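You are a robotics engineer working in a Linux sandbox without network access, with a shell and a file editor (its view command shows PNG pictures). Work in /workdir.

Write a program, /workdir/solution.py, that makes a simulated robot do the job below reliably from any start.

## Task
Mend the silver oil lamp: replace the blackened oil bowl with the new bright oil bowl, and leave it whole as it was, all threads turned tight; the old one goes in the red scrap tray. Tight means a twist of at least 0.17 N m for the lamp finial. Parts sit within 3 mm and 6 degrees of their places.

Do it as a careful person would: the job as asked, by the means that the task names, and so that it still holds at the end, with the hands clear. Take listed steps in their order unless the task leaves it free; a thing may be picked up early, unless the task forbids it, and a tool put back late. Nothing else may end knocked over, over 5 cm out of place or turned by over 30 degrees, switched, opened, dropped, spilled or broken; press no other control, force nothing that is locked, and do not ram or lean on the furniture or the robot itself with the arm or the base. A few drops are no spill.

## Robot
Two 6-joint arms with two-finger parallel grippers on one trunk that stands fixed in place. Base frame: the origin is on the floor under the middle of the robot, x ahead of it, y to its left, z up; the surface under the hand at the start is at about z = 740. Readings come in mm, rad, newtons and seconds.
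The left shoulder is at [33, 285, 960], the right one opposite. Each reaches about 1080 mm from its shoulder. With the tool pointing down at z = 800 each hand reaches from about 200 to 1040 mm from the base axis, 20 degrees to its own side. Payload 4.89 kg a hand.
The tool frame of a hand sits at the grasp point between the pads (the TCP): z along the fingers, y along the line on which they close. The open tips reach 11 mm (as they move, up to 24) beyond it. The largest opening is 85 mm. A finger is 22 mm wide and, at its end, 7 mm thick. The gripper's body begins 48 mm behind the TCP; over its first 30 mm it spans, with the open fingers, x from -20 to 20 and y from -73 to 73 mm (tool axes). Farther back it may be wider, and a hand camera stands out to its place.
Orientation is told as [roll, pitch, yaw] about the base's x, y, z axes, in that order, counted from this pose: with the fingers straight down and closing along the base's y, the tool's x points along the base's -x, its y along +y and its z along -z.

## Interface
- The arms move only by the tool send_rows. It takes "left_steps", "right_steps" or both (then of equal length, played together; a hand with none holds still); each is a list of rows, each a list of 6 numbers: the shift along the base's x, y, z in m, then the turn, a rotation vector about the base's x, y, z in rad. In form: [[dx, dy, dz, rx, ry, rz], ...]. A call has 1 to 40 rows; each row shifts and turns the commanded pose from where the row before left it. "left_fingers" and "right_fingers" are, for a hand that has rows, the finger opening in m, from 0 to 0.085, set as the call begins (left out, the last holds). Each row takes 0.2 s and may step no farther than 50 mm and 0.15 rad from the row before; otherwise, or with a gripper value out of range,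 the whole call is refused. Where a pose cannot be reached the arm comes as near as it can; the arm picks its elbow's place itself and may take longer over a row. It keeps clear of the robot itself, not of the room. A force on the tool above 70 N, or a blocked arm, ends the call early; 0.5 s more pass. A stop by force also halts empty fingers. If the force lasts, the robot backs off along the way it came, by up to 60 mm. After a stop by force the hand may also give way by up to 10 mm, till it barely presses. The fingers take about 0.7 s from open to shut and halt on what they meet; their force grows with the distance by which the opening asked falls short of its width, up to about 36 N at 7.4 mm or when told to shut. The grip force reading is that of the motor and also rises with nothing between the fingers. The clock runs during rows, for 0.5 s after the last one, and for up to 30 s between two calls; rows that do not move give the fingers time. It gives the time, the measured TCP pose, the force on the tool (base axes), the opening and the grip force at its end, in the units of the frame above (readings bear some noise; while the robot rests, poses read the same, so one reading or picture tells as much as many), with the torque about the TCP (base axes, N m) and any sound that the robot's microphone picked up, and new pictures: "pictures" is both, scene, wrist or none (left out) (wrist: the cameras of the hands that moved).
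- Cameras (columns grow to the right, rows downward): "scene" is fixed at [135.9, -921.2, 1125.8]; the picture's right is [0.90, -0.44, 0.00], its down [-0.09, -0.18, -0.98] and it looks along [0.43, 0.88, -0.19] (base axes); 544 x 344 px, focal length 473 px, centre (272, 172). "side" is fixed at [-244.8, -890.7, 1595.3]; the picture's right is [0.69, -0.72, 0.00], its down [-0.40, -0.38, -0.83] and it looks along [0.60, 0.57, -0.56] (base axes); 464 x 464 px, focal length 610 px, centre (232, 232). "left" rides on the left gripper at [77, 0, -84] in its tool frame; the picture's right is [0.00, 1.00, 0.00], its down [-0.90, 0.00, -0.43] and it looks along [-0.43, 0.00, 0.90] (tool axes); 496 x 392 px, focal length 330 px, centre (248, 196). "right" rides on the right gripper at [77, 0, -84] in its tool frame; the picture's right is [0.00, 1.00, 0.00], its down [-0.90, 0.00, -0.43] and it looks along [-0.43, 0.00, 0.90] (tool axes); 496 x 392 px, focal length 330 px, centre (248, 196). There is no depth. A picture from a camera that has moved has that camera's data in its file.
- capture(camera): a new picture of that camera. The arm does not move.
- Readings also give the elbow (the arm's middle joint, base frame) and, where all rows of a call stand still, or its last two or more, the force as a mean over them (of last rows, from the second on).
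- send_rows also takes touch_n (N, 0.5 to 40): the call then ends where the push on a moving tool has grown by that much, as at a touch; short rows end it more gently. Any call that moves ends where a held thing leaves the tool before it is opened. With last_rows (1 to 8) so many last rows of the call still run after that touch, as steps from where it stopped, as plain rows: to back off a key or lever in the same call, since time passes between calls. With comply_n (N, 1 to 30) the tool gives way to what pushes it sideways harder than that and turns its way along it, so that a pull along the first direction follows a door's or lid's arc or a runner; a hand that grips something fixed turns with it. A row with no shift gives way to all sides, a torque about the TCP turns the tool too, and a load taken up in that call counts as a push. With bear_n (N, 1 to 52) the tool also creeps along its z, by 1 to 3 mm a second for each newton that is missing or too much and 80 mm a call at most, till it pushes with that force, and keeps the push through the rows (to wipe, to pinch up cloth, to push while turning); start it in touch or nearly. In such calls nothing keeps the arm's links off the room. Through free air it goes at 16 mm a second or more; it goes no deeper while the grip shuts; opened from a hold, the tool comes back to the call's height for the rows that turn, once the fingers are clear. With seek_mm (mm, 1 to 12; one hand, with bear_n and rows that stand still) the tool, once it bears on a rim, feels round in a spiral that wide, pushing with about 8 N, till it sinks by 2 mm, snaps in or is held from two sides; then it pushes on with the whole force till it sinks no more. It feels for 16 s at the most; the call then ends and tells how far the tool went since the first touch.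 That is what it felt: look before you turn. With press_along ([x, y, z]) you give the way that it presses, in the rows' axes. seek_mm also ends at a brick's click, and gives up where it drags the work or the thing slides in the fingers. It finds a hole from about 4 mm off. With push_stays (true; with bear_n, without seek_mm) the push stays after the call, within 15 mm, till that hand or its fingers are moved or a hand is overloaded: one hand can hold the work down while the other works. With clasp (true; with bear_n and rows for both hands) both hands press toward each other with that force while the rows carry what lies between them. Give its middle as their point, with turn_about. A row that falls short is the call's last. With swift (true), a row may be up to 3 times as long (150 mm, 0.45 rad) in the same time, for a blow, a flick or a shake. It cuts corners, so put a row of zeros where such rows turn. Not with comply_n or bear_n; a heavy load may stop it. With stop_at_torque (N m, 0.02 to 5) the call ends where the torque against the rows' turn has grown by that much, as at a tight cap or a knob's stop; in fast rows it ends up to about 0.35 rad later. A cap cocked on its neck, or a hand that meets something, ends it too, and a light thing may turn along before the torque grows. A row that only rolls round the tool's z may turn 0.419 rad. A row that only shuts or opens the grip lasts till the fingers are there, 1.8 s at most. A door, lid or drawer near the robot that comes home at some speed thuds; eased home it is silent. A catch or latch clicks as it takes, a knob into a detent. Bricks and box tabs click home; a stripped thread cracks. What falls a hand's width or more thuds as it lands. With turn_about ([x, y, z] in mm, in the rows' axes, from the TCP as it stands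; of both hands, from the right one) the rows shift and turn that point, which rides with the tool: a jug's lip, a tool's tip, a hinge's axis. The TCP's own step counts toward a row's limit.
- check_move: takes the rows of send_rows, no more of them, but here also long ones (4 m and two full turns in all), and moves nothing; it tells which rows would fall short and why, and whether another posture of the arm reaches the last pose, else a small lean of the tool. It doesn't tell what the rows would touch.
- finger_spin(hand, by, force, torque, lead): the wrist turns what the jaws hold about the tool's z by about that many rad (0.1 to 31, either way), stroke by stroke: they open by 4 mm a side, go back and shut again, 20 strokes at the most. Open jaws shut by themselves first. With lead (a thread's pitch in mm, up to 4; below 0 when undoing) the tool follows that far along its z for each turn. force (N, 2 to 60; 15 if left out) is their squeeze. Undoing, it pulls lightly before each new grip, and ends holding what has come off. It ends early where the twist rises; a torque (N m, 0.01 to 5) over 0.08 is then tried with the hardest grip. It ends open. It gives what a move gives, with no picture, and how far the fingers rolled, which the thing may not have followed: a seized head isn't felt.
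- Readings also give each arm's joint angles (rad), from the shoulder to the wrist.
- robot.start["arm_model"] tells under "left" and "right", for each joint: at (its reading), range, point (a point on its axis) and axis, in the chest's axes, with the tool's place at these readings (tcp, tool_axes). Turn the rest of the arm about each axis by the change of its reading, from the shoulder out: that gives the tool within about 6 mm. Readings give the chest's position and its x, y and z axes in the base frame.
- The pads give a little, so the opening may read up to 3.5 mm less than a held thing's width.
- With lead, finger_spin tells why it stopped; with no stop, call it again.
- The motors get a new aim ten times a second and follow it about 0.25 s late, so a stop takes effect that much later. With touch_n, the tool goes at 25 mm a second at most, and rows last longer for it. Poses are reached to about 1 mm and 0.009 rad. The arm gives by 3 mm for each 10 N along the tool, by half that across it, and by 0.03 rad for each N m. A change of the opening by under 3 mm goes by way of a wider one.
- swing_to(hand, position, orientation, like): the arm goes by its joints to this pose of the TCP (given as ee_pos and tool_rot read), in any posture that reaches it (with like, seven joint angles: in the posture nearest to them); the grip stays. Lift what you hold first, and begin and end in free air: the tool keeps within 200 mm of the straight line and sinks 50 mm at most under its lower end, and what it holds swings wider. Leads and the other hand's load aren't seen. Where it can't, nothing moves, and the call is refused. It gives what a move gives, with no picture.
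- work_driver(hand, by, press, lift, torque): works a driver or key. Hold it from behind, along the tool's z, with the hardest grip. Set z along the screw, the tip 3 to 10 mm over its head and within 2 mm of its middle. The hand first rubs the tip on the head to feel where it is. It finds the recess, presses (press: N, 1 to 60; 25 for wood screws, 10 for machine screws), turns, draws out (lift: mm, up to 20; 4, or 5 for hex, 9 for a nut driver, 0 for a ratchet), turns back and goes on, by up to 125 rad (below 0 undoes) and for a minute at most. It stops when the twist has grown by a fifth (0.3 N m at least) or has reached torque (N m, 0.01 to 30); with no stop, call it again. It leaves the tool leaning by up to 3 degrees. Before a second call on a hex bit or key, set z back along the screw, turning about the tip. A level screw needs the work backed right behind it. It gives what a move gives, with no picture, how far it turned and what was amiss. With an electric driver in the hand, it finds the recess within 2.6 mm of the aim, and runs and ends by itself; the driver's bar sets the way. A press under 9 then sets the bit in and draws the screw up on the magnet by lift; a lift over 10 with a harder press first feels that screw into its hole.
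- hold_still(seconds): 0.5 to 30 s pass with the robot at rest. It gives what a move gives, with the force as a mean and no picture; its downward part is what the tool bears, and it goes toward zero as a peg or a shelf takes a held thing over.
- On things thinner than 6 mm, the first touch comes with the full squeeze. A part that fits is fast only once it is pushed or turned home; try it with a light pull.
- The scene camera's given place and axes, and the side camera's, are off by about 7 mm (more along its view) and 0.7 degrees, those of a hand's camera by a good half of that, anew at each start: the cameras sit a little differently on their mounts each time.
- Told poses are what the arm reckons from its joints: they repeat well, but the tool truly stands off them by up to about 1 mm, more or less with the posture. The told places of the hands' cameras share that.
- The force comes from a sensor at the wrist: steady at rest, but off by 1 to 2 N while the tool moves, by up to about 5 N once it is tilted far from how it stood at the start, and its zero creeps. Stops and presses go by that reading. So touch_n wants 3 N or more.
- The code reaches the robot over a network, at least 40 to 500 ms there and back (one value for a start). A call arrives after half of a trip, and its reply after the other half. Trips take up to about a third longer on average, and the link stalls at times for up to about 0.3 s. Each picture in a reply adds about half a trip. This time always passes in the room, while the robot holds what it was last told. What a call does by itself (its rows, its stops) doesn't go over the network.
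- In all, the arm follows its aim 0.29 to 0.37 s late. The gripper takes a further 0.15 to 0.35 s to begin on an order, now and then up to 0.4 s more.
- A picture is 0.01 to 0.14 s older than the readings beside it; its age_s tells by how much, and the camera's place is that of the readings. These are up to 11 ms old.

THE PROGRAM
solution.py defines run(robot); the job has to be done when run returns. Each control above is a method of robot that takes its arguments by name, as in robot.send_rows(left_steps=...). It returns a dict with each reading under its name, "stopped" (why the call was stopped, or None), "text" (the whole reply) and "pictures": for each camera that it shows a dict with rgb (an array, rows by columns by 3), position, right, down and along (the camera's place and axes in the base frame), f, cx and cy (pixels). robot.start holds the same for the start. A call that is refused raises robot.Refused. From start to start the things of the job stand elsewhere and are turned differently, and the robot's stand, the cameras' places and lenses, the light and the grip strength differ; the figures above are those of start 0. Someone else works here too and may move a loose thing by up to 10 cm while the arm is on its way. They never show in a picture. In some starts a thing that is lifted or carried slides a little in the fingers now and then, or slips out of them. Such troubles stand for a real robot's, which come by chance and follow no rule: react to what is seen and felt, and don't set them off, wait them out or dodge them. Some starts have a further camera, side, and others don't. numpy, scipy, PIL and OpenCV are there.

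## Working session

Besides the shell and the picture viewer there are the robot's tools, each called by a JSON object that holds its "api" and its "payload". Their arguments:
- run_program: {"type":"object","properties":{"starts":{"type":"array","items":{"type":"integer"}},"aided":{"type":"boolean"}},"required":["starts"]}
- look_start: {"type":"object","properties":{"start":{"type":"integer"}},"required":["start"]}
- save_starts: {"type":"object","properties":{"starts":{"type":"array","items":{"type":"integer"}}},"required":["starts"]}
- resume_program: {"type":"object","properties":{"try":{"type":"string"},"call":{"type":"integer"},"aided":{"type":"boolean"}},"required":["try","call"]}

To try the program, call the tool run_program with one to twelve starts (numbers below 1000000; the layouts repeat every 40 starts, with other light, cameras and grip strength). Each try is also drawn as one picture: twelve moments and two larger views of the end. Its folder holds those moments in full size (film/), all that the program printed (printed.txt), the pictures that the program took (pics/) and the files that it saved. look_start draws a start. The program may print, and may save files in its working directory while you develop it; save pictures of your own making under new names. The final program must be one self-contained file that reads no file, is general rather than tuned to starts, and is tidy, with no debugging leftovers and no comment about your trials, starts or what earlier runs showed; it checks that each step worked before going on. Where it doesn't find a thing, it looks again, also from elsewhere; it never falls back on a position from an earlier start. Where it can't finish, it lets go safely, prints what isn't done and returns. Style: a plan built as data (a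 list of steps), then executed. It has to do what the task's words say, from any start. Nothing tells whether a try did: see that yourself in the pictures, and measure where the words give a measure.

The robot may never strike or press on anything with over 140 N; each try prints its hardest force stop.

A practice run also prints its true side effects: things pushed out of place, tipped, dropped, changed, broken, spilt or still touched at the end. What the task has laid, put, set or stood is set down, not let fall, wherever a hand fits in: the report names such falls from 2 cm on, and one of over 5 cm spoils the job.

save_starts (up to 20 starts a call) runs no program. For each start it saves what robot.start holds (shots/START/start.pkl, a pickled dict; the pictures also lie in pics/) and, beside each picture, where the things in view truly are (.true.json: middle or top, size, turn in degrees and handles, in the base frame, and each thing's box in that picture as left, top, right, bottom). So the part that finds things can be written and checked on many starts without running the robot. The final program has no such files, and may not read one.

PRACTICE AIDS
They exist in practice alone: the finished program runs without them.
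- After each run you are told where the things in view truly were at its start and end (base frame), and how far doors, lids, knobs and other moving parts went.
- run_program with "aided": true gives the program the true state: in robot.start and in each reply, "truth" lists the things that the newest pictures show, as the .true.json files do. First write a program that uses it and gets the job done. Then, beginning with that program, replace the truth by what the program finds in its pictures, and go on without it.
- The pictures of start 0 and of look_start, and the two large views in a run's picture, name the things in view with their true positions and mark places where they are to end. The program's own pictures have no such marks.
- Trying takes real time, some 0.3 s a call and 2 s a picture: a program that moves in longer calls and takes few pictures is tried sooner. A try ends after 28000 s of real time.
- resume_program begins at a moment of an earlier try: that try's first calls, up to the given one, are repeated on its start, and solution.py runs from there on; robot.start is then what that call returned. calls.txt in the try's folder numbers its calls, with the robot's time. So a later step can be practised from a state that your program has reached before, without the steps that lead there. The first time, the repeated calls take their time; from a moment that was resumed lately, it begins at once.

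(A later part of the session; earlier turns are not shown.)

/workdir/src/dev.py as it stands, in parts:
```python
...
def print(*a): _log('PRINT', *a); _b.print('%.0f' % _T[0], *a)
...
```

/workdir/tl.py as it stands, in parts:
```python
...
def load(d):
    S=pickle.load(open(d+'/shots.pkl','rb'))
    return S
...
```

View /tmp/m/lamp.png

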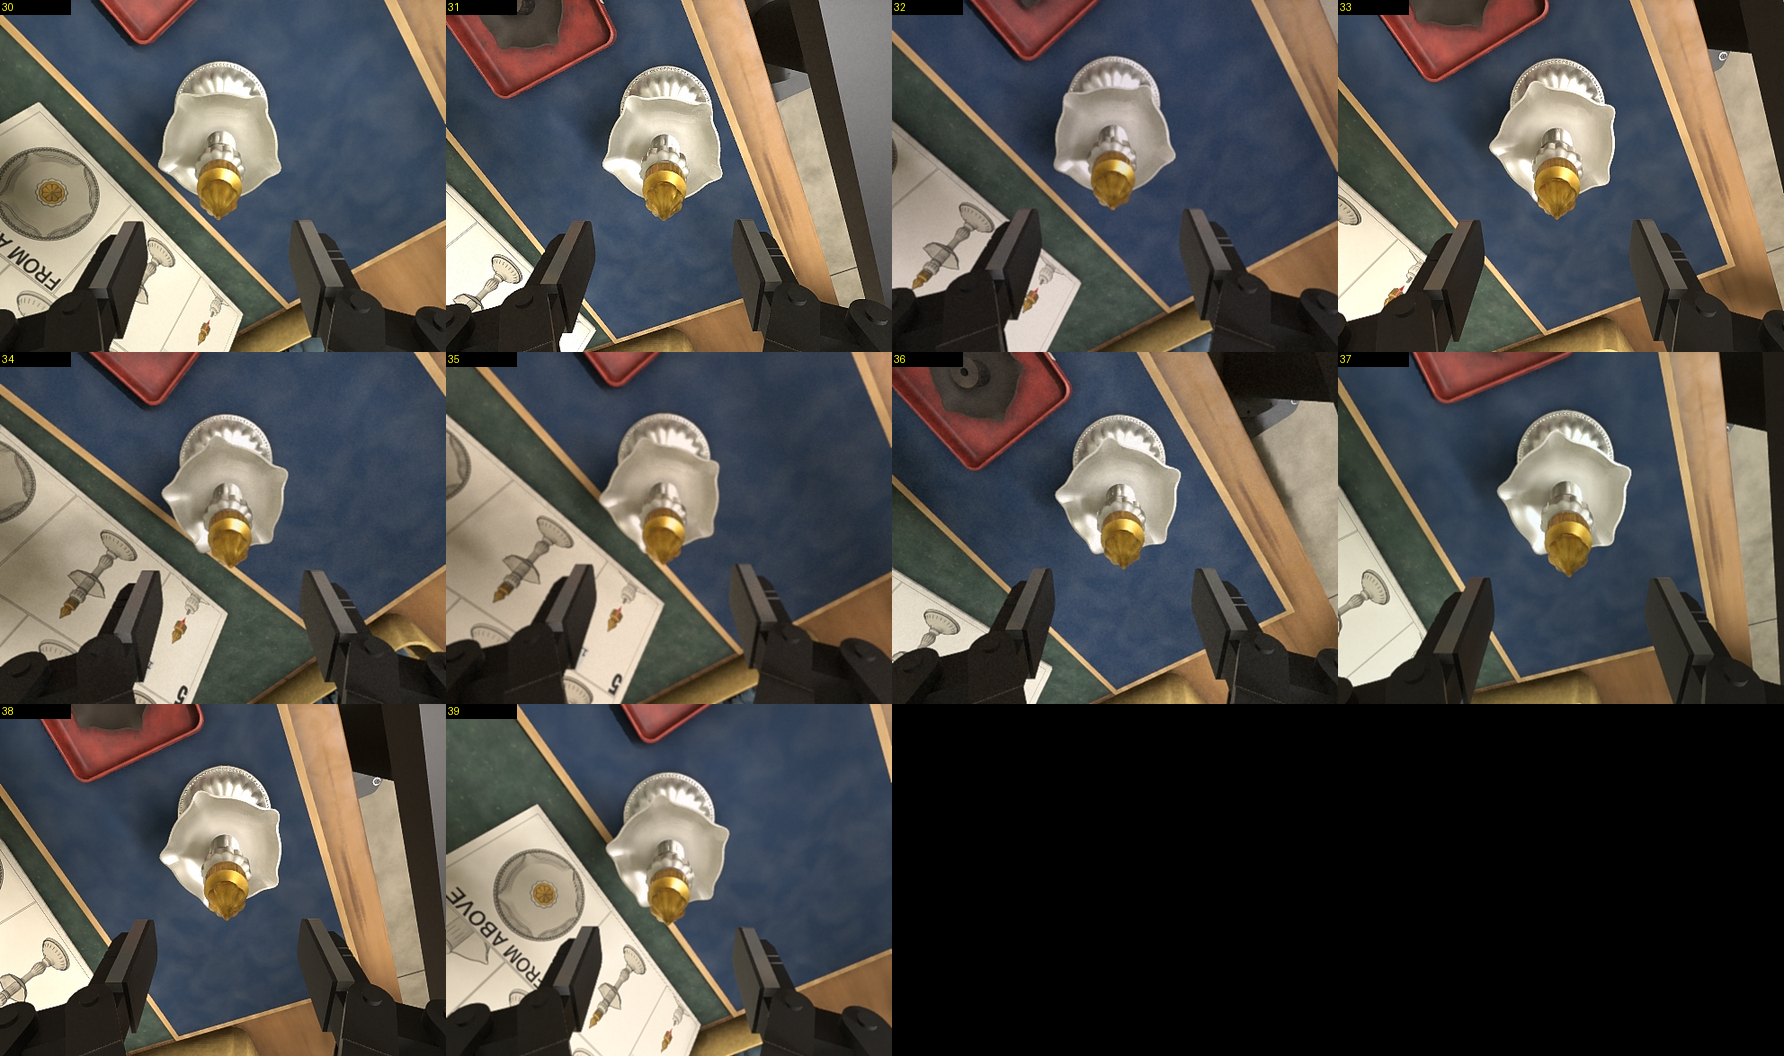

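View /tmp/m/tray.png

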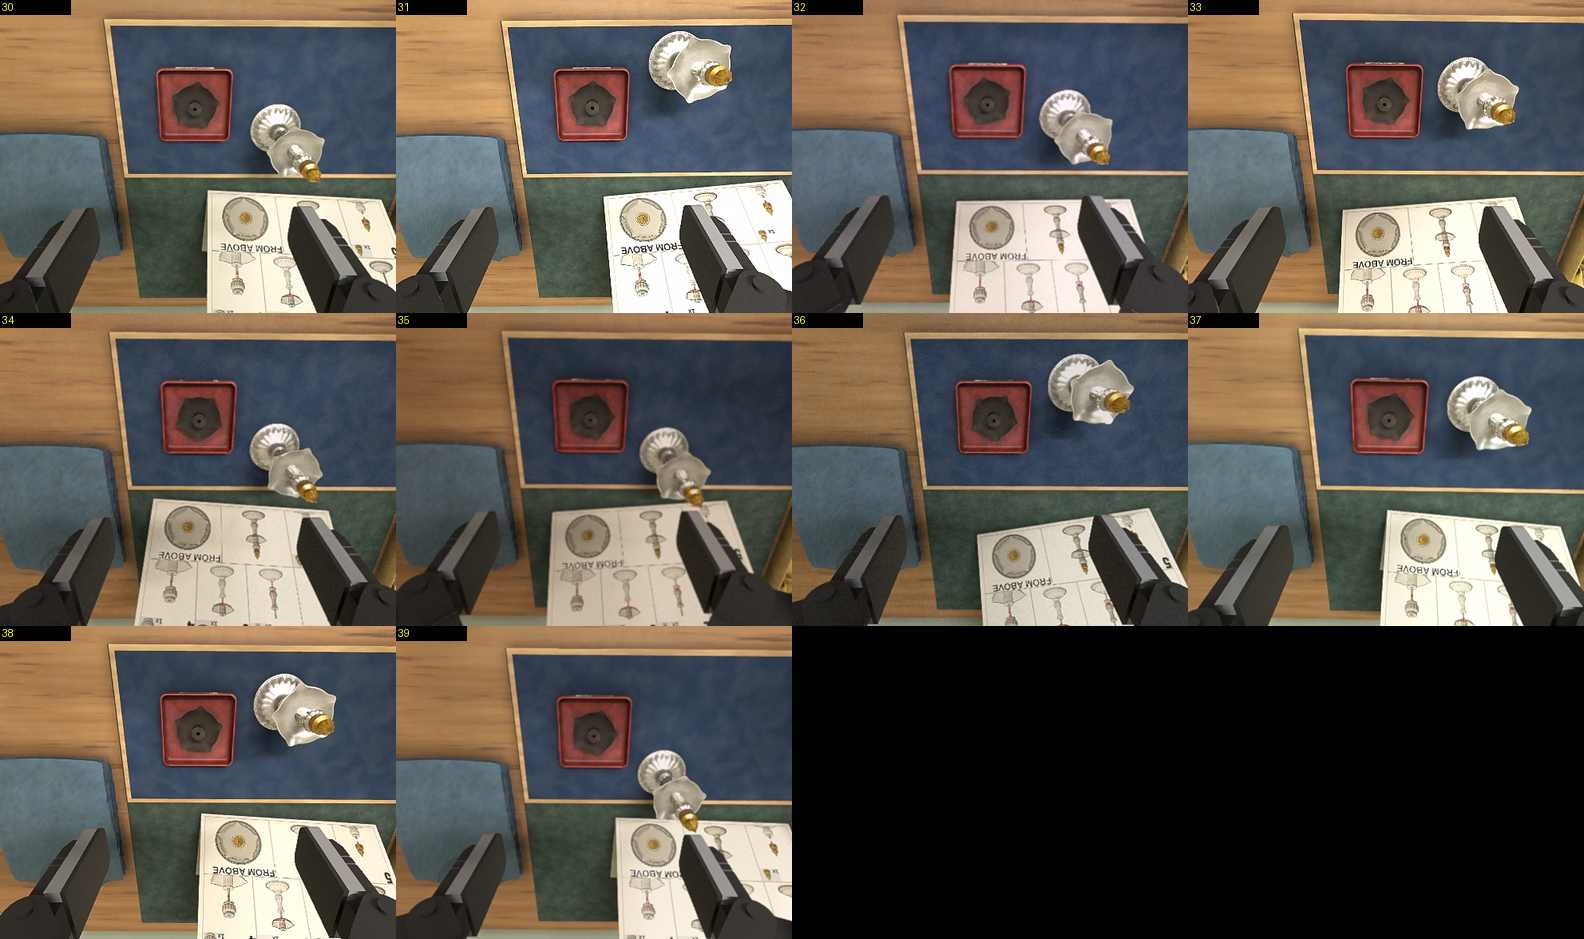

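View /tmp/m/s37.png

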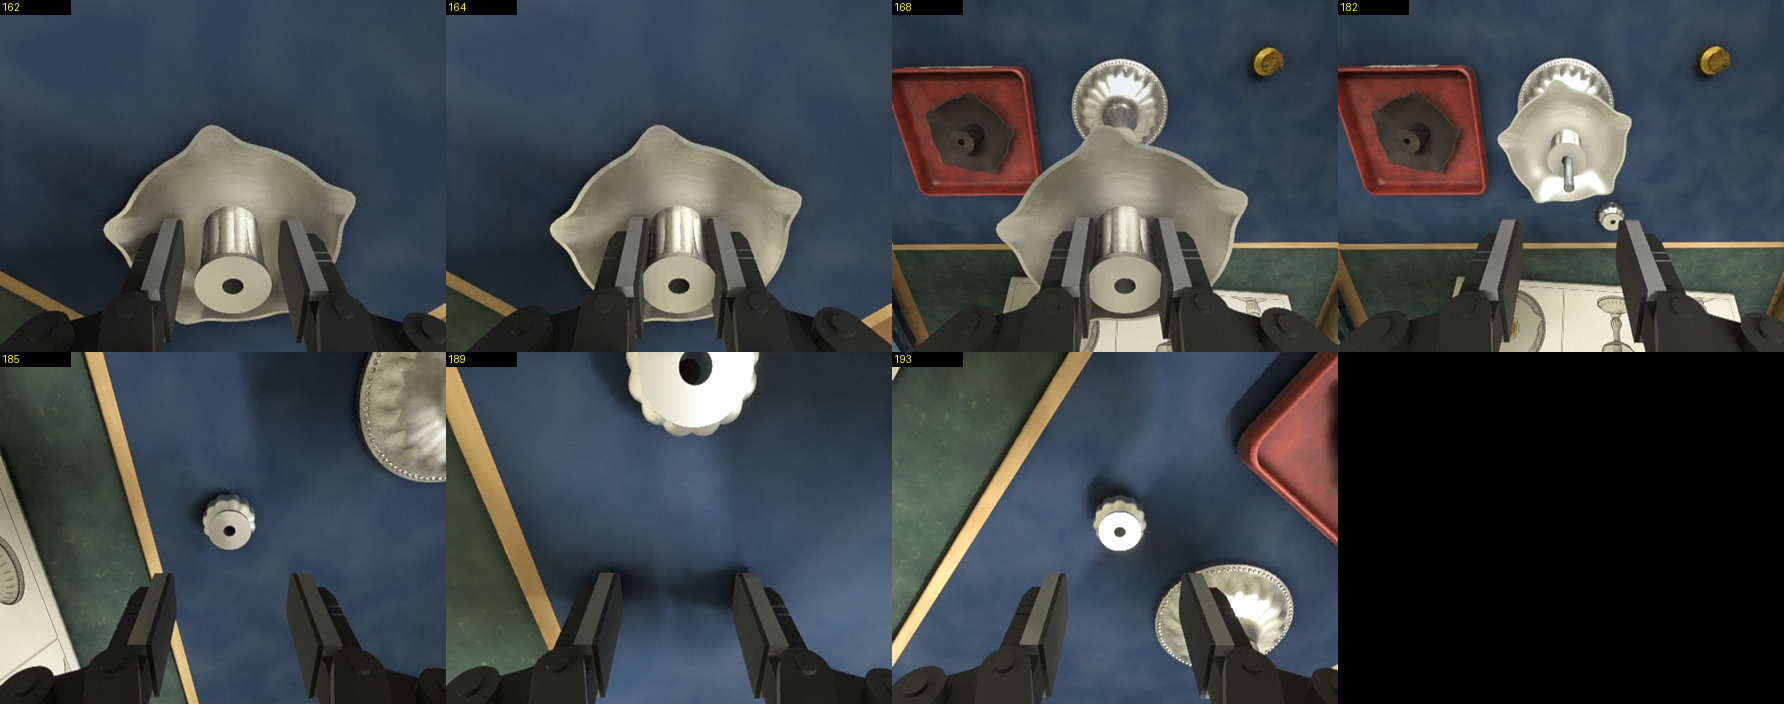

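```bash
cd /workdir && cat runs/026_start37/pics/185_right.json | head -c 700; echo; grep -n -i "collar" solution.py | head -12; python3 - <<'E'
import json, numpy as np
# collar top-hole pixels read off the sheet (scale 0.9, tiles 446 x 352)
px={182:((1612-1338)/.9,222/.9),185:(229/.9,(531-352)/.9),189:((695-446)/.9,(368-352)/.9),193:((1120-892)/.9,(532-352)/.9)}
R={}
for k,(u,v) in px.items():
    j=json.load(open(f'runs/026_start37/pics/{k}_right.json'))
    try:
        p=np.array(j['position']);d=np.array(j['along'])+np.array(j['right'])*(u-j['cx'])/j['f']+np.array(j['down'])*(v-j['cy'])/j['f']
    except KeyError as e:
        print('keys',list(j)); break
    R[k]=(p,d/np.linalg.norm(d))
if len(R)==4:
    def tri(a,b):
        A=sum(np.eye(3)-np.outer(R[k][1],R[k][1]) for k in (a,b)); B=sum((np.eye(3)-np.outer(R[k][1],R[k][1]))@R[k][0] for k in (a,b))
        return np.linalg.solve(A,B)
    print('182+185',tri(182,185).round(1),' 189+193',tri(189,193).round(1))
    z=tri(189,193)[2]
    for k,(p,d) in R.items(): print(k,(p+d*(z-p[2])/d[2]).round(1))
E
md5sum solution.py; grep -n -E "open\(|truth|pickle|\.save\(|imwrite" solution.py
```

```text
{"position": [502.4, -68.6, 941.9], "right": [-0.9906, 0.1369, 0.0022], "down": [0.1247, 0.8955, 0.4272], "along": [0.0564, 0.4235, -0.9041], "f": 329.9, "cx": 248.0, "cy": 196.0, "age_s": 0.044}
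103:COLLAR = Shape('silver', [(0, 12.2), (3, 12.2), (4.5, 10), (9, 15.3), (19, 15.3), (23.5, 10),
551:BOWL_SEAT, COLLAR_SEAT, FINIAL_SEAT = BOARD_Z + 114, BOARD_Z + 148, BOARD_Z + 176
557:AT_FINIAL = FINIAL_SEAT + 27         # of the TCP: the finger tips just clear of the collar
604:        self.collar = Part('collar', COLLAR, seat=COLLAR_SEAT, width=30.8)
613:        things = (self.foot, self.tray, self.old_bowl, self.new_bowl, self.collar, self.finial)
813:        marks = [self.foot] + [part for part in self.stack if part is not self.collar]
814:        covers = [self.collar] * (self.collar in self.stack)
1072:        """Whether the view shows the part on the rod. The collar is lost against the bowl."""
1073:        if part is self.collar:
1176:                self.collar.place = self.on_axis(COLLAR_SEAT)
1178:                self.stack = [self.old_bowl, self.collar, self.finial]
1266:    ('stand the collar on the board', Job.carry, 'collar', Job.to_board),
182+185 [510.1   9.4 786.3]  189+193 [495.4 -72.4 782.4]
182 [514.6  12.8 782.4]
185 [509.2   8.3 782.4]
189 [495.2 -72.5 782.4]
193 [495.7 -72.3 782.4]
7b263ff0617bffe98d17065dc2c2eb80  solution.py
```

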